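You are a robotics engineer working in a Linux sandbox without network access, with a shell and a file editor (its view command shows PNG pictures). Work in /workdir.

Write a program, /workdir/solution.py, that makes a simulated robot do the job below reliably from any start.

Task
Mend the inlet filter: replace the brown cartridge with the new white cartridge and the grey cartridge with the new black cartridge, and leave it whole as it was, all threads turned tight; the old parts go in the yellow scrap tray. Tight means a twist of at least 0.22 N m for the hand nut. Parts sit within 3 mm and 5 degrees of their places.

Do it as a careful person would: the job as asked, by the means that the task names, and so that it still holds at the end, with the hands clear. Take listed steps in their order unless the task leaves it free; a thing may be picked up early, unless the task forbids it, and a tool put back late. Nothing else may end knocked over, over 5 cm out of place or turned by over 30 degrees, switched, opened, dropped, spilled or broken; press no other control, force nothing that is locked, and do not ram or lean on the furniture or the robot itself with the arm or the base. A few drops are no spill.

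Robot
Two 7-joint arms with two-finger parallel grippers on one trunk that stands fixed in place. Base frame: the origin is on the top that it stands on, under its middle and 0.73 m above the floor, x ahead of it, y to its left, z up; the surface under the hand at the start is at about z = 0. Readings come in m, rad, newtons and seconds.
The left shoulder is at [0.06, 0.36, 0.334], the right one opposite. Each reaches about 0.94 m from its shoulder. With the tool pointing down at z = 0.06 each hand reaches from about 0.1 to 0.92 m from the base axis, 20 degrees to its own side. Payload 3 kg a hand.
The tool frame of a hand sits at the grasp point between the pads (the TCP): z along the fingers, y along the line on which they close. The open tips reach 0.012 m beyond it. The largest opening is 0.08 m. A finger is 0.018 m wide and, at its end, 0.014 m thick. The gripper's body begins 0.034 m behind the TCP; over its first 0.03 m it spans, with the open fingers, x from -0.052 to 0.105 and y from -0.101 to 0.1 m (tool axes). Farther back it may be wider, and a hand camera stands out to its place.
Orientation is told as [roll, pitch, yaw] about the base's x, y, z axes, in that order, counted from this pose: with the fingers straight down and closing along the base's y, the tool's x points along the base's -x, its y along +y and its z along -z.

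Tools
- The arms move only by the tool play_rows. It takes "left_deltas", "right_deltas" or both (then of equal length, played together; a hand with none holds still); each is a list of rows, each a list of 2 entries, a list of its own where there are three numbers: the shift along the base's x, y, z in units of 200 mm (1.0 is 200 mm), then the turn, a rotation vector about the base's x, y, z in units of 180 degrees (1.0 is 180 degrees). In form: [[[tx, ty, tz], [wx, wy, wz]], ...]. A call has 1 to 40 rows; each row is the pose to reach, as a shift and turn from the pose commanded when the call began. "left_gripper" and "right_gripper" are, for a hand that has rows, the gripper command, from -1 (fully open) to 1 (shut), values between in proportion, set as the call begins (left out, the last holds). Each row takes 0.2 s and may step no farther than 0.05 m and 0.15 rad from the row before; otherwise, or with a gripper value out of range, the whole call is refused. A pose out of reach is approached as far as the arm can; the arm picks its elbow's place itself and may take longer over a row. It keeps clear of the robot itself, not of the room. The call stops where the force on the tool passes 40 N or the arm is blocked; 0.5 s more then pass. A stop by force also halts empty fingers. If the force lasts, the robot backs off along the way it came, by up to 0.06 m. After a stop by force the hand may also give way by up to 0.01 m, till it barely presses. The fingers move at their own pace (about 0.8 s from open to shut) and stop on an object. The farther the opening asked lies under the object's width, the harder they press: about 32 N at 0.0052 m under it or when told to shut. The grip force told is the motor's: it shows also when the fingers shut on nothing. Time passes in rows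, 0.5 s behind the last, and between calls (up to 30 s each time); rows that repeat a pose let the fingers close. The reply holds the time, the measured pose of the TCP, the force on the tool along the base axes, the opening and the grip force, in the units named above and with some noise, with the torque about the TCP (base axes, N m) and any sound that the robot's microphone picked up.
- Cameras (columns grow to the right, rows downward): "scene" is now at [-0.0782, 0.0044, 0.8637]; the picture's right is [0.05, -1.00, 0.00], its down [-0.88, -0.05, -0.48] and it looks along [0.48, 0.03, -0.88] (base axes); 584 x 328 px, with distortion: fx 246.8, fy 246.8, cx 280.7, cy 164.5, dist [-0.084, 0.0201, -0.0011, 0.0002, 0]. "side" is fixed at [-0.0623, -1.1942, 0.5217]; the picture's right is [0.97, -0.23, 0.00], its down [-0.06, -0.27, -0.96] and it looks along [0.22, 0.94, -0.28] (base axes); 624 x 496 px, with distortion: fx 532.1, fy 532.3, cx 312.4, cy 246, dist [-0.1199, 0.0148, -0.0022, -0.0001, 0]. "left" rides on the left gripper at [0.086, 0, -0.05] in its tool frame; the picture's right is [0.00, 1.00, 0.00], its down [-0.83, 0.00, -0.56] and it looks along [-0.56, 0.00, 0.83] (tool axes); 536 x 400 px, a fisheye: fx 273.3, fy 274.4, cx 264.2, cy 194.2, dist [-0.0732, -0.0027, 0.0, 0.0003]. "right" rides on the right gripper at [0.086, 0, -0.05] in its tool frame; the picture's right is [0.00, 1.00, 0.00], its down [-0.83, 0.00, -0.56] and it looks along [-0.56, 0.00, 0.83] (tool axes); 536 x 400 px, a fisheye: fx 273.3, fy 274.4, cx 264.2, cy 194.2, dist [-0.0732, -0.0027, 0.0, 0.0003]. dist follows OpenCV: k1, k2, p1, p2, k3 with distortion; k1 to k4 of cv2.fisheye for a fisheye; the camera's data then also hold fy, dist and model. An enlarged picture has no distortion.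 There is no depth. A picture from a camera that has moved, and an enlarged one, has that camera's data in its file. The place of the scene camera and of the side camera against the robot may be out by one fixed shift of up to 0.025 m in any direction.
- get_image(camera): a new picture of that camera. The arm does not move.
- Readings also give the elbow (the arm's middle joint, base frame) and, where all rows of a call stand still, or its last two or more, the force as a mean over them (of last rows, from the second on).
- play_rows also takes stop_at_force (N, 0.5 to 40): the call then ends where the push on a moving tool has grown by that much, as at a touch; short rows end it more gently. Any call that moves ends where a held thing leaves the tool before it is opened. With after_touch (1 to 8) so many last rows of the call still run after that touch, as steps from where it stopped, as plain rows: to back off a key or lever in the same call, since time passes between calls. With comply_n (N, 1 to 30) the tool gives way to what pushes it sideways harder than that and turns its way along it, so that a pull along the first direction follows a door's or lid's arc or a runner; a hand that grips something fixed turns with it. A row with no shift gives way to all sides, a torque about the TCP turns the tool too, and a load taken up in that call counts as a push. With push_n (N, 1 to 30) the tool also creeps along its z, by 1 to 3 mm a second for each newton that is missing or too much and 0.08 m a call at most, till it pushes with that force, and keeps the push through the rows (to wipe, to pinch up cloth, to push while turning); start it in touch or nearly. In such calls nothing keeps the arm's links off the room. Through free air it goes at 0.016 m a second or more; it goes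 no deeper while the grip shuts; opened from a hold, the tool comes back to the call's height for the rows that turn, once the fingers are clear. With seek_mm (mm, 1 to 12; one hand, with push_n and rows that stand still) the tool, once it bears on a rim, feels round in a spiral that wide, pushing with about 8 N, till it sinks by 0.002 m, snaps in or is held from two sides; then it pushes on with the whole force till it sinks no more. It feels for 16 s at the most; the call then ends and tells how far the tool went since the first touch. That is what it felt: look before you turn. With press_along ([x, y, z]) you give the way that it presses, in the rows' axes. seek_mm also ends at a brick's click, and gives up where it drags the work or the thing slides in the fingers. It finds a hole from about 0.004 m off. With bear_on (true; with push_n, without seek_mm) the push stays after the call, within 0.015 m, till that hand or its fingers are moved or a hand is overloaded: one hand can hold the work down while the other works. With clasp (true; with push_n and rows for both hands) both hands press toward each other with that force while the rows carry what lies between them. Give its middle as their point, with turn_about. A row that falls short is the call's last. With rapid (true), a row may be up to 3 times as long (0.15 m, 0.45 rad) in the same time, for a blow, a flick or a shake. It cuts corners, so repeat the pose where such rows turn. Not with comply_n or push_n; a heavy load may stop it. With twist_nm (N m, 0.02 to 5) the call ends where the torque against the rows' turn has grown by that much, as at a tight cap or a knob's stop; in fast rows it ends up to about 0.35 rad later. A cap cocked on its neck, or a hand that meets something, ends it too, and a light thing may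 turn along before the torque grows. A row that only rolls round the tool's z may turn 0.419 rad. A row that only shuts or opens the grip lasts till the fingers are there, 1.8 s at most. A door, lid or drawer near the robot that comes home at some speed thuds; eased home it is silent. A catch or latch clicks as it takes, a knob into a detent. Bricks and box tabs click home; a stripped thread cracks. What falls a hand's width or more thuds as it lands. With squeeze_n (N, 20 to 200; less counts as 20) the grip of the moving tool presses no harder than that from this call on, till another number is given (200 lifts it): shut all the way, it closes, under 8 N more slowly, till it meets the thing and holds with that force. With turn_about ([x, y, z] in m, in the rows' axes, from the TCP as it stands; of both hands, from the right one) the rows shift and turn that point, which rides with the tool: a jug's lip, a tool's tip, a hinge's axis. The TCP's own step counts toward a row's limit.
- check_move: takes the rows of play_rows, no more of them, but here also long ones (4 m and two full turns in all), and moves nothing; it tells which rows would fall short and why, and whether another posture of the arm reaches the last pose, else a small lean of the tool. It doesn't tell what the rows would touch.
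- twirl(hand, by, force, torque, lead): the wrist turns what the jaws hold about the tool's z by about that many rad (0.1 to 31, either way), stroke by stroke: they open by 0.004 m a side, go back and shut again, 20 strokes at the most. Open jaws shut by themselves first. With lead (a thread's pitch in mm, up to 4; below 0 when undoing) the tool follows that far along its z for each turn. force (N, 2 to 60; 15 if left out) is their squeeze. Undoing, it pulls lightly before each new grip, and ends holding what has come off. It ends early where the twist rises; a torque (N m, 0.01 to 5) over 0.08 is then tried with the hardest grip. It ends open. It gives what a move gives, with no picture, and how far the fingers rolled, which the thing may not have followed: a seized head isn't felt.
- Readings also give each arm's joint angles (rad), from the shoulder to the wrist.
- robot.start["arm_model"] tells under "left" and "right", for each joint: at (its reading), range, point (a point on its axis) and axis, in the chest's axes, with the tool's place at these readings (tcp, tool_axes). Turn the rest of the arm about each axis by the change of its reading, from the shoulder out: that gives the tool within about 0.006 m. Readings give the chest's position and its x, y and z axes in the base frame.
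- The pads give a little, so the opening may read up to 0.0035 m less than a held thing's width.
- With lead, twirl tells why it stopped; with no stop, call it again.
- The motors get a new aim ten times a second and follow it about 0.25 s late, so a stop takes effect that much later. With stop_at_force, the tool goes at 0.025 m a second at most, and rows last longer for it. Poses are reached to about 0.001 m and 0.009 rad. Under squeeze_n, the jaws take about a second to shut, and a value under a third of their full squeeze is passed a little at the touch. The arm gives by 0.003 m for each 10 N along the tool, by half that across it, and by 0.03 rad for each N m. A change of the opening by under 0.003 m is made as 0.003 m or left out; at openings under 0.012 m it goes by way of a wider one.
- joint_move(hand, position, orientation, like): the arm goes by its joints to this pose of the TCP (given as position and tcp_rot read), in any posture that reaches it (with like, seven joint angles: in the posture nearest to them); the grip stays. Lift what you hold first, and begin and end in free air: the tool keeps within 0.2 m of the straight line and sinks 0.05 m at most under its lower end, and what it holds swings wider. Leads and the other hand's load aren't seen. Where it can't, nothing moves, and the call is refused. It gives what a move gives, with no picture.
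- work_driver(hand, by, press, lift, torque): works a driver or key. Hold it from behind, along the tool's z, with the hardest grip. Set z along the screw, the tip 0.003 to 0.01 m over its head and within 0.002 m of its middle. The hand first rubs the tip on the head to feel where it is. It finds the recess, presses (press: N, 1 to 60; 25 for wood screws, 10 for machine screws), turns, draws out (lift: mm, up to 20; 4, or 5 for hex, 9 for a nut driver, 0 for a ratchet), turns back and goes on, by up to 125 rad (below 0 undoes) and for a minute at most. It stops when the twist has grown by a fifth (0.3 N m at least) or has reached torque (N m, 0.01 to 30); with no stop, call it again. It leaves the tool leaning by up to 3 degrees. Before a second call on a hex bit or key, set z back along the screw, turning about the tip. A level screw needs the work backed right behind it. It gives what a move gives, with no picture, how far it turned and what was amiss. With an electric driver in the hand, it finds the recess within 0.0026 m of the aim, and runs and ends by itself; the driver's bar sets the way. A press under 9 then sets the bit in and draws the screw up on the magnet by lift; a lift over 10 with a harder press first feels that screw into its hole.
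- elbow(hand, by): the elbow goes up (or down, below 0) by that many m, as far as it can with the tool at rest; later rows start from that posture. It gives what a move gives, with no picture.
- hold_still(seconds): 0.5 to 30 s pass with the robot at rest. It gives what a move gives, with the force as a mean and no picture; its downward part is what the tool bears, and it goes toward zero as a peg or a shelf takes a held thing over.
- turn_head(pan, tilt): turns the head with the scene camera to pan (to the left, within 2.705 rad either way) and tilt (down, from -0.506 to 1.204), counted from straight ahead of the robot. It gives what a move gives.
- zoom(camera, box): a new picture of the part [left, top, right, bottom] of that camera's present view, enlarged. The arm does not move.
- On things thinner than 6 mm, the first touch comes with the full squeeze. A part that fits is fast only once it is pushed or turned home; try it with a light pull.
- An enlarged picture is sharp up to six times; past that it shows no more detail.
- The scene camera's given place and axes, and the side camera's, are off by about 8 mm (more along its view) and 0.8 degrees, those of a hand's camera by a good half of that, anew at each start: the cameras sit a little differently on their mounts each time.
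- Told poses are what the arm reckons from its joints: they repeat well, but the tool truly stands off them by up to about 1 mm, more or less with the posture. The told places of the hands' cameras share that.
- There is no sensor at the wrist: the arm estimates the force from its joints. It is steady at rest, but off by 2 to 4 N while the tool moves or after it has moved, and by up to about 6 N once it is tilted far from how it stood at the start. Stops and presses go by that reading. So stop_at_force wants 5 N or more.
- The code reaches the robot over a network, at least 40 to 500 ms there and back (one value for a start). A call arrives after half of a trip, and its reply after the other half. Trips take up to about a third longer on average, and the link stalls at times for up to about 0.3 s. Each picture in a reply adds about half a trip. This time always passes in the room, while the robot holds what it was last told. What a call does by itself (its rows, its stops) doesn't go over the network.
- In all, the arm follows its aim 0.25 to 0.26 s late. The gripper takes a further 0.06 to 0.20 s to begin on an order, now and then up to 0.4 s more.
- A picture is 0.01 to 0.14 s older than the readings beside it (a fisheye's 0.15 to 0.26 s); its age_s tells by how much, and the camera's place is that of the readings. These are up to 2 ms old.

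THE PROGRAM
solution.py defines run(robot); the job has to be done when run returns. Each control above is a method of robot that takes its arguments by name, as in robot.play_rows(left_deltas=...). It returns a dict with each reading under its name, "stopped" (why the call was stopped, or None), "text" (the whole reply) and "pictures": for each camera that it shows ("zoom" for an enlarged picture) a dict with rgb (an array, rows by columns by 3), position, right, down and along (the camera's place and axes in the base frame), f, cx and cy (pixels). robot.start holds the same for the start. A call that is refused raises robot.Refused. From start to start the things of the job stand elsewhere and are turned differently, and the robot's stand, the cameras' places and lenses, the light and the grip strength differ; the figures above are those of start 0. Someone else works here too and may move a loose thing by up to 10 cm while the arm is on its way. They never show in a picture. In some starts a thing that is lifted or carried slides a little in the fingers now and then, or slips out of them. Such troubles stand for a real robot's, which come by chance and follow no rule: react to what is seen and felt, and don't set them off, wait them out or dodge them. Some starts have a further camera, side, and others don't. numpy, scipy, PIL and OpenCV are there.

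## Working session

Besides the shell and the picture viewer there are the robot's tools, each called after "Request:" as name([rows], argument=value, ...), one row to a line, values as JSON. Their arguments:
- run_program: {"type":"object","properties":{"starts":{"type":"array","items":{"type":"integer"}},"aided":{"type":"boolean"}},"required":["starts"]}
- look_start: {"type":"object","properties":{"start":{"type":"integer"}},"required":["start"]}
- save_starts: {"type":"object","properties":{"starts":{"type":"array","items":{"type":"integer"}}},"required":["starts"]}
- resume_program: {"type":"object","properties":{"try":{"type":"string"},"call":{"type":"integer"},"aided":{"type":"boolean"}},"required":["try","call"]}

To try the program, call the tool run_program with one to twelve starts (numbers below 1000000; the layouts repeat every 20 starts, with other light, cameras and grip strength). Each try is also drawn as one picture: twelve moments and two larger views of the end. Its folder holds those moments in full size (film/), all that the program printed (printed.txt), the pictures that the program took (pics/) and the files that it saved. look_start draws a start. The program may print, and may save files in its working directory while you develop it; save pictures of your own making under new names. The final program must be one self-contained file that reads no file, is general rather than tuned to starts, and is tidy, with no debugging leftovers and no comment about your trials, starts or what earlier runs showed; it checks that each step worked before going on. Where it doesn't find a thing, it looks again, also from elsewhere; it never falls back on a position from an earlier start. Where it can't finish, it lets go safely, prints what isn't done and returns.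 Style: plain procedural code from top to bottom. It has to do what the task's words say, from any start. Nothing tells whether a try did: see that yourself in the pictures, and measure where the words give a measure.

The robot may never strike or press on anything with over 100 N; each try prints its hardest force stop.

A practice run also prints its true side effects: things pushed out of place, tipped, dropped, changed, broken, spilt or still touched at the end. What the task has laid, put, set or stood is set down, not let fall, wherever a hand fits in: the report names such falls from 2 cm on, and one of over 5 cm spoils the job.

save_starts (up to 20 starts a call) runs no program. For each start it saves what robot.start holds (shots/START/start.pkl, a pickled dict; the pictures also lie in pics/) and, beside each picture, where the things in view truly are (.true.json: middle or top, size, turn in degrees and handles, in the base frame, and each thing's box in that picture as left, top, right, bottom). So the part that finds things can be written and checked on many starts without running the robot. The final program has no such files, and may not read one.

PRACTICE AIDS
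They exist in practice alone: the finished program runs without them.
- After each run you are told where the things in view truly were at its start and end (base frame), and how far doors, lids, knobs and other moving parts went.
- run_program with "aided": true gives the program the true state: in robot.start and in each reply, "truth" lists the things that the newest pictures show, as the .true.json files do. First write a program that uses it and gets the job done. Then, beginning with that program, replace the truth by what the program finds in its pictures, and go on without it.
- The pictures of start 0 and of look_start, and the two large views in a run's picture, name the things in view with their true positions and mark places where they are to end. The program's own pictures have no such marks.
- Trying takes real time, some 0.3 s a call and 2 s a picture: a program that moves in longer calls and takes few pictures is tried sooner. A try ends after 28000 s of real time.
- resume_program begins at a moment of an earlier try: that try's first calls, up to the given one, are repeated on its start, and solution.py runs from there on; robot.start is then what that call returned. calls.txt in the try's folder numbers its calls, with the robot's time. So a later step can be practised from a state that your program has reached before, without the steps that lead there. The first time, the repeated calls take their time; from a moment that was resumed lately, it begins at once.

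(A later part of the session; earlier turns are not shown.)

```bash
cd /workdir && cat core.py
```

```text
"""Mend the inlet filter with the left arm.

The parts are threaded on a tall rod, so they are gripped with the tool leaning: the hand then
passes beside the rod and its camera looks straight down on the part. Only the nut is worked
with the tool upright. A hand pose is (point, heading, lean): the heading is the way the camera
side faces and the fingers lean, in degrees from the base's x. Lengths are in metres.
"""
from types import SimpleNamespace

import cv2
import numpy as np
from scipy.ndimage import gaussian_filter1d
from scipy.optimize import least_squares, minimize
from scipy.spatial.transform import Rotation

UP = np.array([0.0, 0.0, 1.0])
TOOL_AT_REST = np.diag([-1.0, 1.0, -1.0])
SHOULDER = np.array([0.06, 0.36])
CAMERA_IN_TOOL = np.array([0.086, 0.0, -0.05])
ROBOT_POSTS = [(0.06, 0.36, 0.09, 0.6), (0.06, -0.36, 0.09, 0.6), (0.0, 0.0, 0.055, 0.9)]

BOARD_TOP = 0.012
ROD_TOP = 0.156
TRAY_SIZE, TRAY_FLOOR, TRAY_RIM = np.array([0.16, 0.10]), 0.016, 0.034
PITCH_MM = 1.5
NUT_TORQUE = 0.32
LEAN = 50

# Radius, height, height of the top face in the whole filter, depth of the grip under that face,
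# and the ranges of brightness, red/green and blue/green (logarithms, against the board's grey).
NUT, LID, SLEEVE = "hand nut", "filter lid", "clear sleeve"
ORANGE, STRAINER = "orange cartridge", "strainer disc"
GREY, BROWN, BLACK, WHITE = "grey cartridge", "brown cartridge", "black cartridge", "white cartridge"
PARTS = {name: SimpleNamespace(radius=radius, height=height, seat=seat, depth=depth, colour=np.array(colour))
         for name, radius, height, seat, depth, colour in [
    (NUT, 0.0165, 0.022, 0.164, 0.006, [(-2.0, 0.7), (0.55, 3.0), (-0.45, 0.3)]),
    (LID, 0.0275, 0.018, 0.142, -0.001, [(-1.8, 0.4), (-1.5, -0.12), (0.22, 1.5)]),
    (SLEEVE, 0.0275, 0.090, 0.130, 0.005, [(-0.6, 0.8), (-0.15, 0.3), (-0.45, 0.15)]),
    (ORANGE, 0.0225, 0.020, 0.123, 0.003, [(-1.5, 0.7), (0.33, 1.5), (-3.0, -0.72)]),
    (STRAINER, 0.0225, 0.013, 0.103, -0.002, [(-1.6, 0.6), (-3.0, -0.25), (-0.4, 0.15)]),
    (GREY, 0.0225, 0.022, 0.090, 0.003, [(-0.2, 0.36), (-0.12, 0.12), (-0.25, 0.06)]),
    (BROWN, 0.0225, 0.022, 0.068, 0.001, [(-1.5, 0.35), (0.3, 0.9), (-0.8, -0.3)]),
    (BLACK, 0.0225, 0.022, 0.090, 0.003, [(-2.0, -0.15), (-0.12, 0.17), (-0.2, 0.12)]),
    (WHITE, 0.0225, 0.022, 0.068, 0.001, [(0.33, 2.0), (-0.14, 0.13), (-0.2, 0.1)])]}
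TRAY_COLOUR = np.array([(-1.5, 0.8), (-0.05, 0.36), (-4.0, -0.65)])
PAPER_COLOUR = np.array([(0.12, 2.0), (-0.12, 0.13), (-0.2, 0.1)])
BOARD_COLOUR = np.array([(-0.6, 0.3), (-0.09, 0.09), (-0.12, 0.12)])


class Slipped(Exception):
    """The step went wrong in a way that a fresh look and another try can mend."""


class Stuck(Exception):
    """The job cannot be finished."""


# ---------------------------------------------------------------- geometry

def direction(degrees):
    return np.array([np.cos(np.radians(degrees)), np.sin(np.radians(degrees)), 0.0])


def at_height(point, z):
    return np.array([point[0], point[1], z])


def tool_axes(heading, lean):
    return Rotation.from_euler("yz", [lean, heading - 180], degrees=True).as_matrix() @ TOOL_AT_REST


def circle(centre, radius, count=24):
    return np.array([centre + radius * direction(a) for a in np.arange(count) * 360 / count])


def rectangle(centre, angle, size):
    along, across = direction(angle) * size[0] / 2, direction(angle + 90) * size[1] / 2
    return np.array([centre + along + across, centre - along + across, centre - along - across, centre + along - across])


def outline(corners, gap=0.012):
    """Points along the edges of a closed polygon."""
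    corners = np.array(corners, float)
    return np.vstack([np.linspace(a, b, int(np.linalg.norm(b - a) / gap) + 1, endpoint=False)
                      for a, b in zip(corners, np.roll(corners, -1, axis=0))])


def slab(x, y, z):
    return outline([(x[0], y[0], z), (x[1], y[0], z), (x[1], y[1], z), (x[0], y[1], z)])


def finger_points(opening, side):
    inner, outer = side * opening / 2, side * (opening / 2 + 0.014)
    return np.vstack([slab((-0.009, 0.009), (inner, outer), 0.011), slab((-0.009, 0.009), (inner, outer), -0.009),
                      slab((-0.011, 0.011), (outer, outer + side * 0.013), -0.025),
                      slab((-0.011, 0.011), (outer, outer + side * 0.013), -0.036)])


PALM = np.vstack([slab((-0.022, 0.022), (-0.102, 0.102), -0.036), slab((-0.03, 0.03), (-0.104, 0.104), -0.06),
                  slab((-0.032, 0.032), (-0.11, 0.11), -0.1)])
HAND_BODY = np.vstack(
    [PALM, slab((-0.052, -0.03), (-0.04, 0.04), -0.047), slab((-0.052, -0.03), (-0.04, 0.04), -0.087)]
    + [outline([(0.106, y, -0.07), (0.091, y, -0.049), (0.072, y, -0.062), (0.032, y, -0.085)]) for y in (-0.013, 0, 0.013)]
    + [circle(z * UP, 0.05, 16) for z in (-0.11, -0.15, -0.19, -0.23, -0.27, -0.3)])


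def hand_points(pose, opening):
    local = np.vstack([HAND_BODY, finger_points(opening, 1), finger_points(opening, -1)])
    return pose[0] + local @ tool_axes(pose[1], pose[2]).T


def bearing(point):
    """The heading from a point to the arm's shoulder."""
    return np.degrees(np.arctan2(SHOULDER[1] - point[1], SHOULDER[0] - point[0])) % 360


def within_reach(pose):
    point, heading, lean = pose
    wrist = np.linalg.norm((point - 0.21 * tool_axes(heading, lean)[:, 2])[:2] - SHOULDER)
    return 0.33 < wrist < 0.76 and -121 < heading - bearing(point) < (111 if lean > 20 else 81)


# ---------------------------------------------------------------- what is in the hand's way

def obstacles(job, without=()):
    """Everything on the bench as upright posts: x, y, radius, top."""
    posts = list(ROBOT_POSTS)
    if job.rod is not None:
        x, y = job.rod[:2]
        posts += [(x, y, 0.006, ROD_TOP), (x, y, 0.031, 0.046), (x, y, 0.075, 0.021)]
        posts += [(*(job.rod + s * 0.04 * direction(job.board.angle + 90))[:2], 0.016, 0.038) for s in (-1, 1)]
        posts += [(x, y, PARTS[name].radius, PARTS[name].seat) for name in job.stack if name not in without]
    if job.tray is not None:
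        rim = outline(rectangle(job.tray.centre, job.tray.angle, TRAY_SIZE - 0.004), 0.008)
        posts += [(p[0], p[1], 0.003, TRAY_RIM) for p in rim]
    posts += [(*top[:2], PARTS[name].radius, top[2]) for name, top in job.loose.items() if name not in without]
    return np.array(posts)


def gap_to_posts(points, posts):
    aside = np.hypot(points[:, :1] - posts[:, 0], points[:, 1:2] - posts[:, 1]) - posts[:, 2]
    above = points[:, 2:] - posts[:, 3]
    return np.where((aside > 0) & (above > 0), np.hypot(aside, above), np.maximum(aside, above)).min()


def gap_to_leaflet(job, points):
    """The leaflet leans back from a line behind the board."""
    if job.board is None:
        return np.ones(len(points))
    ahead = (points - job.board.centre) @ direction(job.board.angle)
    aside = (points - job.board.centre) @ direction(job.board.angle + 90)
    foot, right, left = job.leaflet
    return np.max([0.9 * (foot + 0.47 * points[..., 2] - ahead), right - aside, aside - left, points[..., 2] - 0.275], axis=0)


def clearance(job, points, posts):
    return min(gap_to_posts(points, posts), gap_to_leaflet(job, points).min())


def column_points(pose, opening):
    """The hand at a pose and on its way straight down to it."""
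    points = hand_points(pose, opening)
    return np.vstack([points, points + 0.02 * UP])


def past_the_ends(job, points):
    """Whether the hand would reach low over the bench beside the board, where other things lie."""
    aside = np.abs((points - job.board.centre) @ direction(job.board.angle + 90))
    return bool(np.any((aside > job.board.size[1] / 2 + 0.015) & (points[:, 2] < 0.085)))


def ranked_poses(job, point, leans, opening, posts, enough=0.016):
    """Poses at a point that leave the hand room, as (merit, pose), the best first."""
    found = []
    for lean in leans:
        for heading in range(-20, 300, 10):
            pose = (point, heading, lean)
            if not within_reach(pose):
                continue
            points = column_points(pose, opening)
            gap = clearance(job, points, posts)
            if gap > 0.004:
                merit = min(gap, enough) - 0.008 * past_the_ends(job, points) - 2e-5 * abs(heading - bearing(point))
                found.append((merit - 1e-4 * abs(lean - leans[0]), pose))
    return sorted(found, key=lambda entry: -entry[0])


# ---------------------------------------------------------------- moving

def measured(job, hand="left"):
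    axes = Rotation.from_euler("xyz", job.now[hand + "_tcp_rot"]).as_matrix() @ TOOL_AT_REST
    return np.array(job.now[hand + "_position"]), axes


def rows_from(start, targets):
    return [[((point - start[0]) / 0.2).tolist(), (Rotation.from_matrix(axes @ start[1].T).as_rotvec() / np.pi).tolist()]
            for point, axes in targets]


def between(start, end, shares):
    return [tuple(a + (b - a) * share for a, b in zip(start, end)) for share in shares]


def eased(start, end):
    """Poses from start to end that begin and end gently."""
    turn = np.radians(abs(end[1] - start[1]) + abs(end[2] - start[2]))
    count = int(1.6 * max(np.linalg.norm(end[0] - start[0]) / 0.04, turn / 0.13)) + 2
    return between(start, end, (1 - np.cos(np.pi * np.arange(1, count + 1) / count)) / 2)


def take_reading(job, reply):
    job.now = reply
    job.aim = measured(job)
    job.pose = (job.aim[0], job.pose[1], job.pose[2])


def play(job, poses, **options):
    """Take the left hand through the poses. Gives the reason if it was stopped on the way."""
    for first in range(0, len(poses), 40):
        part = poses[first:first + 40]
        targets = [(pose[0], tool_axes(pose[1], pose[2])) for pose in part]
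        job.now = job.robot.play_rows(left_deltas=rows_from(job.aim, targets), **options)
        point, axes = measured(job)
        if job.now["stopped"] or "push_n" in options or np.linalg.norm(point - targets[-1][0]) > 0.004:
            misses = [np.linalg.norm(p - point) + 0.1 * np.linalg.norm(a - axes) for p, a in targets]
            job.pose = part[int(np.argmin(misses))]
            take_reading(job, job.now)
            if job.held and ("left the tool" in job.now["text"] or not still_held(job)):
                raise Slipped("it left the fingers")
            return job.now["stopped"] or (None if "push_n" in options else "the arm fell short")
        # The pose that the arm was told is followed here and kept true to the readings.
        drift = Rotation.from_matrix(axes @ targets[-1][1].T).as_rotvec()
        job.aim = (targets[-1][0] + 0.15 * (point - targets[-1][0]), Rotation.from_rotvec(0.15 * drift).as_matrix() @ targets[-1][1])
        job.pose = part[-1]
    if job.held and not still_held(job):
        raise Slipped("it left the fingers")
    return None


def move(job, *goals):
    poses, start = [], job.pose
    for goal in goals:
        poses += eased(start, goal)
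        start = goal
    stopped = play(job, poses + poses[-1:])
    if stopped:
        raise Slipped(stopped)


def shifted(pose, shift):
    return (pose[0] + shift, pose[1], pose[2])


def raised_to(pose, z):
    return (at_height(pose[0], z), pose[1], pose[2])


def feel_to(job, z, force=8.0):
    """Move straight up or down to a height, slowly at the end; stops at a touch. Gives the way left."""
    start, goal = job.pose, raised_to(job.pose, z)
    length = max(abs(z - start[0][2]), 1e-4)
    slow = min(length, 0.006)
    way = np.r_[np.linspace(0, length - slow, int((length - slow) / 0.005) + 2)[1:], np.linspace(length - slow, length, 5)[1:]]
    if play(job, between(start, goal, way / length), stop_at_force=force):
        return abs(job.pose[0][2] - z)
    return 0.0


def carried_points(job, pose):
    points = hand_points(pose, job.opening)
    if job.held is None:
        return points
    part = PARTS[job.held]
    foot = circle((job.depth - part.height) * UP, part.radius, 12)
    return np.vstack([points, pose[0] + foot @ tool_axes(180, job.grip_lean) @ tool_axes(pose[1], pose[2]).T])


def route(job, goal):
    """Up, across as low as is safe, and down to the goal."""
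    posts = obstacles(job)
    for z in np.arange(max(job.pose[0][2], goal[0][2]), 0.45, 0.015):
        start, end = raised_to(job.pose, z), raised_to(goal, z)
        way = between(start, end, np.linspace(0, 1, 2 * len(eased(start, end))))
        gaps = [clearance(job, carried_points(job, pose), posts) for pose in (way[0], way[-1])]
        needed = min(0.012, max(0.004, min(gaps) - 0.002))
        if all(clearance(job, carried_points(job, pose), posts) > needed for pose in way):
            break
    return [start, end, goal]


def reachable(job, goals):
    poses, start = [], job.pose
    for goal in goals:
        poses += between(start, goal, np.arange(1, 7) / 6)
        start = goal
    targets = [(pose[0], tool_axes(pose[1], pose[2])) for pose in poses]
    return "fall short" not in job.robot.check_move(left_deltas=rows_from(job.aim, targets))["text"]


def travel(job, goal):
    legs, last = [], job.pose
    for leg in route(job, goal):
        if leg is goal or np.linalg.norm(leg[0] - last[0]) > 0.002 or leg[1:] != last[1:]:
            legs.append(leg)
            last = leg
    move(job, *legs)


def first_reachable(job, ranked, hover):
    """The best of the ranked poses that the arm can get to by way of a point above it."""
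    for _, pose in ranked[:8]:
        if reachable(job, route(job, shifted(pose, hover * UP)) + [pose]):
            return pose
    return None


def set_opening(job, opening):
    job.opening = opening
    job.now = job.robot.play_rows(left_deltas=[[[0, 0, 0], [0, 0, 0]]] * 2, left_gripper=float(1 - opening / 0.04))


def still_held(job):
    return job.now["left_grip_width"] > job.opening - 0.006


def grip(job, name, depth):
    width = 2 * PARTS[name].radius
    job.now = job.robot.play_rows(left_deltas=[[[0, 0, 0], [0, 0, 0]]] * 4, left_gripper=1.0, squeeze_n=35)
    job.opening = job.now["left_grip_width"]
    if abs(job.opening - width) > 0.004:
        raise Slipped("the fingers did not close on it")
    job.held, job.depth, job.grip_lean = name, depth, job.pose[2]


def release(job, room=0.016):
    job.held = None
    set_opening(job, min(0.08, job.opening + room))


# ---------------------------------------------------------------- seeing

def mounted(picture, mount):
    """A picture with the camera's place corrected by the shift and turn of its mount."""
    axes = np.array([picture["right"], picture["down"], picture["along"]], float).T
    return dict(picture, at=np.array(picture["position"], float) + axes @ mount[:3],
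                axes=axes @ Rotation.from_rotvec(mount[3:]).as_matrix())


def to_pixels(view, points):
    local = (points - view["at"]) @ view["axes"]
    off = np.hypot(local[..., 0], local[..., 1]) + 1e-12
    angle = np.arctan2(off, local[..., 2])
    scale = angle * (1 + sum(k * angle ** (2 * i + 2) for i, k in enumerate(view["dist"]))) / off
< truncated lines 355-695 >
...s, and tell whether this part is the top one, on its seat."""
    part = PARTS[name]
    travel(job, camera_over(job.rod, 0.2 if name == NUT else 0.175, job.rod_heading))
    view = look(job)
    if name == NUT:
        top = measure_top(view, NUT, at_height(job.rod, part.seat), 0.01)
        if top is not None:
            job.rod = at_height(top, ROD_TOP)
        return top is not None
    tip, radius, share, _ = fit_rim(view, job.rod - 0.001 * UP, 0.005, 0.003, 0.0004)
    if share > 0.6:
        job.rod = at_height(tip, ROD_TOP)
    top, rim, fits, _ = fit_rim(view, at_height(job.rod, part.seat), part.radius, 0.002, 0.0008)
    print("   rod", name, np.round(tip * 1000, 1), round(radius * 1000, 2), round(share, 2), "top", np.round((top - tip)[:2] * 1000, 1), round(rim * 1000, 2), round(fits, 2), round(colour_share(view, name, top), 2))
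    return fits > 0.45 and abs(rim - part.radius) < 0.0009 and (name == SLEEVE or colour_share(view, name, top) > 0.6)


def in_hand(job):
    """Where the held part's top face is, from the grasp point, with the tool leaning as at the grip."""
    part, point = PARTS[job.held], measured(job)[0]
    view = look(job)
    top, radius, share, _ = fit_rim(view, point + job.depth * UP, part.radius, 0.004, 0.002)
    offset = view["at"] + (top - view["at"]) * part.radius / radius - point
    print("   in hand", job.held, np.round(offset @ Rotation.from_euler("z", job.pose[1], degrees=True).as_matrix() * 1000, 2), round(share, 2), job.now["left_grip_width"], job.now["left_grip_force"])
    return offset


# ---------------------------------------------------------------- the steps

def stow_right_arm(job):
    start = measured(job, "right")
    for goal in (at_height(start[0], 0.45), np.array([0.45, -0.58, 0.45])):
        count = int(np.linalg.norm(goal - start[0]) / 0.035) + 1
        targets = [(start[0] + (goal - start[0]) * k / count, start[1]) for k in range(1, count + 1)]
        job.now = job.robot.play_rows(right_deltas=rows_from(start, targets))
        start = measured(job, "right")
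    if start[0][1] > -0.5:
        raise Stuck("the right arm could not be moved aside")


def lean_for(name):
    return 0 if name == NUT else LEAN


def grip_point(name, top):
    return top - PARTS[name].depth * UP


def wide_for(name):
    return 2 * PARTS[name].radius + 0.016


def choose_rod_heading(job):
    point = at_height(job.rod, PARTS[WHITE].seat)
    posts = obstacles(job, without=job.stack)
    posts = posts[np.hypot(*(posts[:, :2] - job.rod[:2]).T) > 0.001]
    ranked = ranked_poses(job, point, [LEAN], 0.07, posts, 0.03)
    ranked.sort(key=lambda entry: -entry[0] + 1e-4 * abs(entry[1][1] - 100))
    if not ranked:
        raise Stuck("there is no room for the hand at the filter")
    job.rod_heading = ranked[0][1][1]


def free_spot(job, name, leans, also_leaning=False):
    """A pose to set a part down on the board, out of the way of the work still to come."""
    part, board = PARTS[name], job.board
    posts = obstacles(job, without=[name])
    reserved = [column_points((at_height(job.rod, PARTS[WHITE].seat), job.rod_heading, LEAN), 0.07)]
    for other in (WHITE, BLACK):
        if other != name and other in job.loose:
            ranked = ranked_poses(job, grip_point(other, job.loose[other]), [LEAN], wide_for(other), obstacles(job, without=[other] + job.stack))
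            ranked = ranked or ranked_poses(job, grip_point(other, job.loose[other]), [0], wide_for(other), obstacles(job, without=[other] + job.stack))
            reserved += [column_points(ranked[0][1], wide_for(other))] if ranked else []
    reserved = np.vstack(reserved)
    tops = [at_height(board.centre + ahead * direction(board.angle) + aside * direction(board.angle + 90), BOARD_TOP + part.height)
            for ahead in np.arange(-board.size[0] / 2 + 0.04, board.size[0] / 2 - 0.04, 0.025)
            for aside in np.arange(-board.size[1] / 2 + 0.045, board.size[1] / 2 - 0.04, 0.025)]
    found = []
    for top in sorted(tops, key=lambda top: np.linalg.norm((top - job.rod)[:2]) + 0.7 * (top - board.centre) @ direction(board.angle)):
        room = gap_to_posts(at_height(top, BOARD_TOP)[None], posts) - part.radius
        to_tray = np.abs((top - job.tray.centre)[:2] @ np.array([direction(job.tray.angle), direction(job.tray.angle + 90)])[:, :2].T)
        margin = 0.07 if name == SLEEVE else 0.02
        if room < 0.022 or np.all(to_tray < TRAY_SIZE / 2 + part.radius + margin):
            continue
        if gap_to_posts(reserved, np.array([(*top[:2], part.radius, top[2])])) < 0.015:
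            continue
        if name == SLEEVE and np.linalg.norm((top - job.rod)[:2]) < 0.17:
            continue
        if also_leaning and not [1 for merit, _ in ranked_poses(job, grip_point(name, top), [LEAN], wide_for(name), posts) if merit > 0.01]:
            continue
        found += ranked_poses(job, top - job.depth * UP, leans, wide_for(name), posts)[:1]
        if sum(merit > 0.014 for merit, _ in found) >= 2:
            break
    pose = first_reachable(job, sorted(found, key=lambda entry: -min(entry[0], 0.014)), 0.04)
    if pose is None:
        raise Stuck("there is no free place on the board for the %s" % name)
    return pose


def set_down(job, also_leaning=False):
    """Set the held part on a free place of the board and see that it stays there."""
    name = job.held
    pose = free_spot(job, name, [job.grip_lean], also_leaning)
    print("   park", name, np.round(pose[0], 3), pose[1:])
    travel(job, shifted(pose, 0.025 * UP))
    if job.grip_lean:
        in_hand(job)
    left = feel_to(job, pose[0][2] + 0.0005)
    if left > 0.012:
        feel_to(job, pose[0][2] + 0.04, 20)
        raise Slipped("something is in the way on the board")
    job.loose[name] = at_height(pose[0], BOARD_TOP + PARTS[name].height)
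    release(job)
    move(job, shifted(pose, 0.045 * UP))


def pick_up(job, name):
    """Take a loose part; one that the leaning hand cannot get at is first moved with the upright hand."""
    for _ in range(4):
        set_opening(job, 0.08)
        top = locate(job, name)
        posts = obstacles(job, without=[name])
        pose = first_reachable(job, ranked_poses(job, grip_point(name, top), [lean_for(name)], wide_for(name), posts), 0.04)
        direct = pose is not None
        if not direct:
            leans = [LEAN, 35, 20] if name == NUT else [0, 15, 30]
            pose = first_reachable(job, ranked_poses(job, grip_point(name, top), leans, wide_for(name), posts), 0.04)
        if pose is None:
            raise Stuck("there is no room for the hand at the %s" % name)
        print("   pick", name, np.round(pose[0], 4), pose[1:])
        travel(job, shifted(pose, 0.04 * UP))
        set_opening(job, wide_for(name))
        view = look(job)
        if pose[2] == LEAN and name != NUT:
            again = measure_top(view, name, top, 0.006)
            if again is None:
                continue
            job.loose[name] = again
            pose = (grip_point(name, again), pose[1], pose[2])
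            move(job, shifted(pose, 0.03 * UP))
        elif colour_share(view, name, top) < 0.6:
            continue
        if feel_to(job, pose[0][2], 10) > 0.002:
            raise Slipped("the hand met something on its way down")
        grip(job, name, top[2] - measured(job)[0][2])
        del job.loose[name]
        if pose[2] == LEAN:
            in_hand(job)
        move(job, shifted(pose, 0.03 * UP))
        if direct:
            return
        set_down(job, also_leaning=name != NUT)
    raise Slipped("it keeps moving")


def take_off(job, name):
    """Lift the top part off the rod."""
    part = PARTS[name]
    set_opening(job, wide_for(name))
    if not look_at_rod(job, name):
        raise Slipped("it is not on its seat")
    pose = (grip_point(name, at_height(job.rod, part.seat)), job.rod_heading, LEAN)
    move(job, raised_to(pose, job.pose[0][2]))
    if feel_to(job, pose[0][2], 10) > 0.002:
        raise Slipped("the hand met something on its way down")
    grip(job, name, part.seat - measured(job)[0][2])
    job.stack.remove(name)
    if name not in (BROWN, WHITE):
        in_hand(job)
    if feel_to(job, ROD_TOP + part.height - job.depth + 0.012, 15) > 0.004:
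        raise Slipped("it did not come off the rod")
    in_hand(job)


def put_on(job, name):
    """Thread the held part on the rod and lower it to its seat."""
    part = PARTS[name]
    above = (at_height(job.rod, ROD_TOP + part.height - job.depth + 0.012), job.rod_heading, LEAN)
    travel(job, above)
    offset = in_hand(job)
    for _ in range(3):
        move(job, (at_height(job.rod - offset, above[0][2] - 0.005), job.rod_heading, LEAN))
        left = feel_to(job, part.seat - job.depth + 0.0005)
        print("   left", round(left * 1000, 1), job.now["left_force"])
        if left < 0.003:
            break
        feel_to(job, above[0][2], 20)
        offset = in_hand(job)
    else:
        raise Slipped("it does not go on the rod")
    release(job)
    job.stack.append(name)
    move(job, raised_to(job.pose, 0.175))
    if not look_at_rod(job, name):
        raise Slipped("it is not on its seat")


def scrap(job, name):
    """Lay the held part in the tray, beside what is there."""
    part = PARTS[name]
    posts = obstacles(job)
    ranked = []
    for side in (1, -1):
        top = job.tray.centre + side * 0.034 * direction(job.tray.angle)
        if any(np.linalg.norm((other - top)[:2]) < 2 * part.radius + 0.004 for other in job.loose.values()):
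            continue
        for lean in (42, 36, 30):
            tilt = np.radians(LEAN - lean)
            z = TRAY_FLOOR + (part.height - job.depth) * np.cos(tilt) + part.radius * np.sin(tilt) + 0.001
            ranked += [(merit - 2e-4 * (LEAN - lean), pose) for merit, pose in ranked_poses(job, at_height(top, z), [lean], 2 * part.radius + 0.007, posts)]
    pose = first_reachable(job, sorted(ranked, key=lambda entry: -entry[0]), 0.04)
    if pose is None:
        raise Stuck("there is no room for the hand at the tray")
    print("   scrap", name, np.round(pose[0], 3), pose[1:], job.tray)
    travel(job, shifted(pose, 0.04 * UP))
    view = look(job)
    if feel_to(job, pose[0][2], 10) > 0.012:
        raise Slipped("something is in the way at the tray")
    release(job, 0.008)
    job.loose[name] = at_height(pose[0], TRAY_FLOOR + part.height)
    move(job, shifted(pose, 0.06 * UP))
    look(job)


def nut_pose(job, z):
    return (at_height(job.rod, z), 10 * round(bearing(job.rod) / 10), 0)


def twirl(job, **options):
    take_reading(job, job.robot.twirl(hand="left", **options))
    x = job.aim[1][:, 0]
    job.pose = (job.pose[0], job.pose[1] + (np.degrees(np.arctan2(x[1], x[0])) - job.pose[1] + 180) % 360 - 180, 0)
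    job.opening = job.now["left_grip_width"]
    print("   twirl", job.now["stopped"], job.now.get("fingers rolled"), np.round(job.pose[0] * 1000, 1), job.pose[1:], job.opening, job.now["left_force"], job.now["left_wrist_torque"])
    return job.now["stopped"] or ""


def undo_nut(job):
    part = PARTS[NUT]
    set_opening(job, wide_for(NUT))
    pose = nut_pose(job, part.seat - part.depth)
    travel(job, shifted(pose, 0.03 * UP))
    if feel_to(job, pose[0][2], 10) > 0.002:
        raise Slipped("the hand met something on its way down")
    for _ in range(5):
        if "come off" in twirl(job, by=-31, lead=-PITCH_MM, force=25, torque=1.0):
            break
    else:
        raise Stuck("the nut does not come off")
    job.held, job.depth, job.grip_lean = NUT, part.depth, 0
    job.stack.remove(NUT)
    move(job, shifted(job.pose, 0.02 * UP))


def do_up_nut(job):
    part = PARTS[NUT]
    pose = nut_pose(job, ROD_TOP + part.height - job.depth + 0.004)
    travel(job, shifted(pose, 0.01 * UP))
    look(job)
    move(job, pose)
    for _ in range(4):
        play(job, between(job.pose, shifted(job.pose, -0.004 * UP), np.arange(1, 6) / 5), stop_at_force=6)
        print("   nut down", np.round(measured(job)[0] * 1000, 1), round((measured(job)[0][2] + job.depth - part.height) * 1000, 1), job.now["left_force"], job.now["stopped"])
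        if job.now["stopped"]:
            break
    job.held = None
    for _ in range(4):
        if twirl(job, by=31, lead=PITCH_MM, force=25, torque=NUT_TORQUE):
            break
    print(job.now["text"])
    job.stack.append(NUT)
    move(job, shifted(job.pose, 0.04 * UP))


def recover(job, name):
    """After a mishap: empty the hand safely, get it clear and see whether the part is on the rod."""
    if job.held and still_held(job):
        set_down(job)
    job.held = None
    set_opening(job, wide_for(name))
    move(job, raised_to(job.pose, max(job.pose[0][2], 0.2)))
    on_rod = look_at_rod(job, name)
    if on_rod and name not in job.stack:
        job.stack.append(name)
    if not on_rod and name in job.stack:
        job.stack.remove(name)


def transfer(job, name, goal):
    """Bring one part to its goal (the board, the tray or the rod), trying again after a mishap."""
    for _ in range(6):
        try:
            if name in job.stack:
                if goal == "rod":
                    return
                undo_nut(job) if name == NUT else take_off(job, name)
            else:
                pick_up(job, name)
            if goal == "board":
                set_down(job)
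            elif goal == "tray":
                scrap(job, name)
            else:
                do_up_nut(job) if name == NUT else put_on(job, name)
            return
        except Slipped as mishap:
            print("The %s: %s. Trying again." % (name, mishap))
            recover(job, name)
    raise Stuck("the %s could not be brought to the %s" % (name, goal))


def run(robot):
    job = SimpleNamespace(robot=robot, now=robot.start, mount=np.zeros(6), grey=None, board=None, leaflet=None, rod=None,
                          tray=None, loose={}, stack=[BROWN, GREY, STRAINER, ORANGE, SLEEVE, LID, NUT],
                          held=None, opening=0.08, depth=0.0, grip_lean=0, rod_heading=100)
    job.aim = measured(job)
    job.pose = (job.aim[0], 180 + np.degrees(job.now["left_tcp_rot"][2]), 0)
    steps = ([(name, "board") for name in (NUT, LID, SLEEVE, ORANGE, STRAINER)] + [(GREY, "tray"), (BROWN, "tray")]
             + [(name, "rod") for name in (WHITE, BLACK, STRAINER, ORANGE, SLEEVE, LID, NUT)])
    try:
        stow_right_arm(job)
        find_bench(job)
        print("   bench", job.board, job.leaflet, job.rod, job.tray)
        calibrate(job)
        choose_rod_heading(job)
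        print("   heading", job.rod_heading)
        while steps:
            print("STEP", *steps[0], job.now["time"])
            transfer(job, *steps[0])
            steps.pop(0)
        survey(job)
        print("The filter is mended.")
    except (Stuck, Slipped, robot.Refused) as trouble:
        print("Stopped: %s. Not done: %s." % (trouble, "; ".join("%s to the %s" % step for step in steps)))
```

```bash
cd /workdir && cat mk.sh dev/wrap.py && cat dev/t4.py && ls . runs dev
```

```text
cd /workdir; cat core.py dev/wrap.py > solution.py; python3 -m py_compile solution.py


# ---- development wrapper: logs calls and the truth
import pickle as _pk, sys as _sys, time as _tm, builtins as _b, traceback as _tb
_LOG=open('log.txt','w')
def print(*a,**k):
    _b.print(*a,file=_LOG,flush=True)
    if a and isinstance(a[0],str) and a[0].startswith(('The ','Stopped')): _b.print(*a)
class _Spy:
    def __init__(s,r): s.r=r; s.start=r.start; s.Refused=r.Refused; s.n=0; s.T={}; s.job=None
    def __getattr__(s,name):
        def f(**k):
            fr=_sys._getframe(1); names=[]; g=fr
            while g and len(names)<5: names.append(g.f_code.co_name); g=g.f_back
            s.job=job=fr.f_locals.get('job',s.job)
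            out=getattr(s.r,name)(**k); s.n+=1
            if out.get('stopped') and name!='twirl': print('      #%d stop in %s: %s'%(s.n,'<'.join(names),out['stopped'][:110]),out.get('left_position'),out.get('left_force'),out.get('left_grip_width'))
            if name=='check_move' and 'short' in out['text']: print('      #%d'%s.n,out['text'][:200])
            snd=[l for l in out['text'].split('\n') if 'sound' in l or 'hear' in l]
            if snd: print('      #%d'%s.n,snd)
            if name in('get_image','zoom'):
                st={a:b for a,b in vars(job).items() if a not in('robot',)}; st['now']={a:b for a,b in st['now'].items() if a not in('pictures','truth')}
                _pk.dump(dict(state=st,by=names,truth=out.get('truth')),open('s%03d.pkl'%s.n,'wb'))
                print('      #%d picture by %s'%(s.n,names[1]))
                for t in out.get('truth') or []:
                    if t['name'] in PARTS or t['name'] in('yellow scrap tray','filter head','filter leaflet'):
                        c=np.array(t['centre']); o=s.T.get(t['name']); v=np.r_[c*1000,t.get('tilt',0)]
                        if t['name']==job.held:
                            p=np.array(job.now['left_position'])
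                            print('        true held',np.round(((c-p)*1000)@Rotation.from_euler('z',job.pose[1],degrees=True).as_matrix(),1),'tilt',t.get('tilt'))
                        elif o is not None and np.abs(o-v).max()>1.5: print('        true',t['name'],v.round(),'was',o.round())
                        s.T[t['name']]=v
            return out
        return f
_run=run
def run(robot):
    t=_tm.process_time()
    try: _run(_Spy(robot))
    except Exception:
        print(_tb.format_exc()); raise
    print('cpu',_tm.process_time()-t)
import sys,pickle,json,glob,time; sys.path.insert(0,'.')
from core import *
import core
np.set_printoptions(precision=3,suppress=True,linewidth=170)
for d in sorted(glob.glob('runs/007_start*')):
    T=json.load(open(d+'/T.json')); F=np.array(T['clear sleeve']['centre'])*[1,1,0]
    c,S=pickle.load(open(f'{d}/s0.pkl','rb'))
    robot=SimpleNamespace(get_image=lambda camera:{'pictures':{'left':c}})
    job=SimpleNamespace(robot=robot,now=S,mount=np.zeros(6),grey=None,board=None,leaflet=None,rod=None,tray=None,loose={},stack=[],held=None,opening=0.08)
    core.survey=lambda job,n=0: look(job)
    t=time.time()
    try: find_bench(job)
    except Stuck as e: print(e)
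    print(d[9:],'board',job.board.centre-F,round(job.board.angle,1),job.board.size,'leaf',np.array(job.leaflet),'true',round(T['filter leaflet']['centre'][0]-T['filter leaflet']['size'][1]/2-F[0],3),round(T['filter leaflet']['centre'][1]-F[1],3),'rod',(job.rod-F)[:2],'tray',job.tray and ((job.tray.centre-F)[:2],round(job.tray.angle)),[(job.loose[n]-T[n]['centre'])[:2] for n in job.loose],round(time.time()-t,1))
v=look(job); cv2.imwrite('v/a.png',(v['rgb']*(0.5+0.5*v['free'][...,None]))[:,:,::-1])
.:
__pycache__
core.py
dev
mk.sh
pics
runs
shots
solution.py
start0
v

dev:
e1.py
e2.py
e3.py
e4.py
kin.py
lib.py
mont.py
ov.py
t1.py
t2.py
t3.py
t4.py
vis.py
wrap.py

runs:
002_start0
003_start0
004_start0
005_start0
006_start0
007_start1
007_start13
007_start16
007_start17
007_start18
007_start2
007_start3
007_start5
007_start6
007_start9
```

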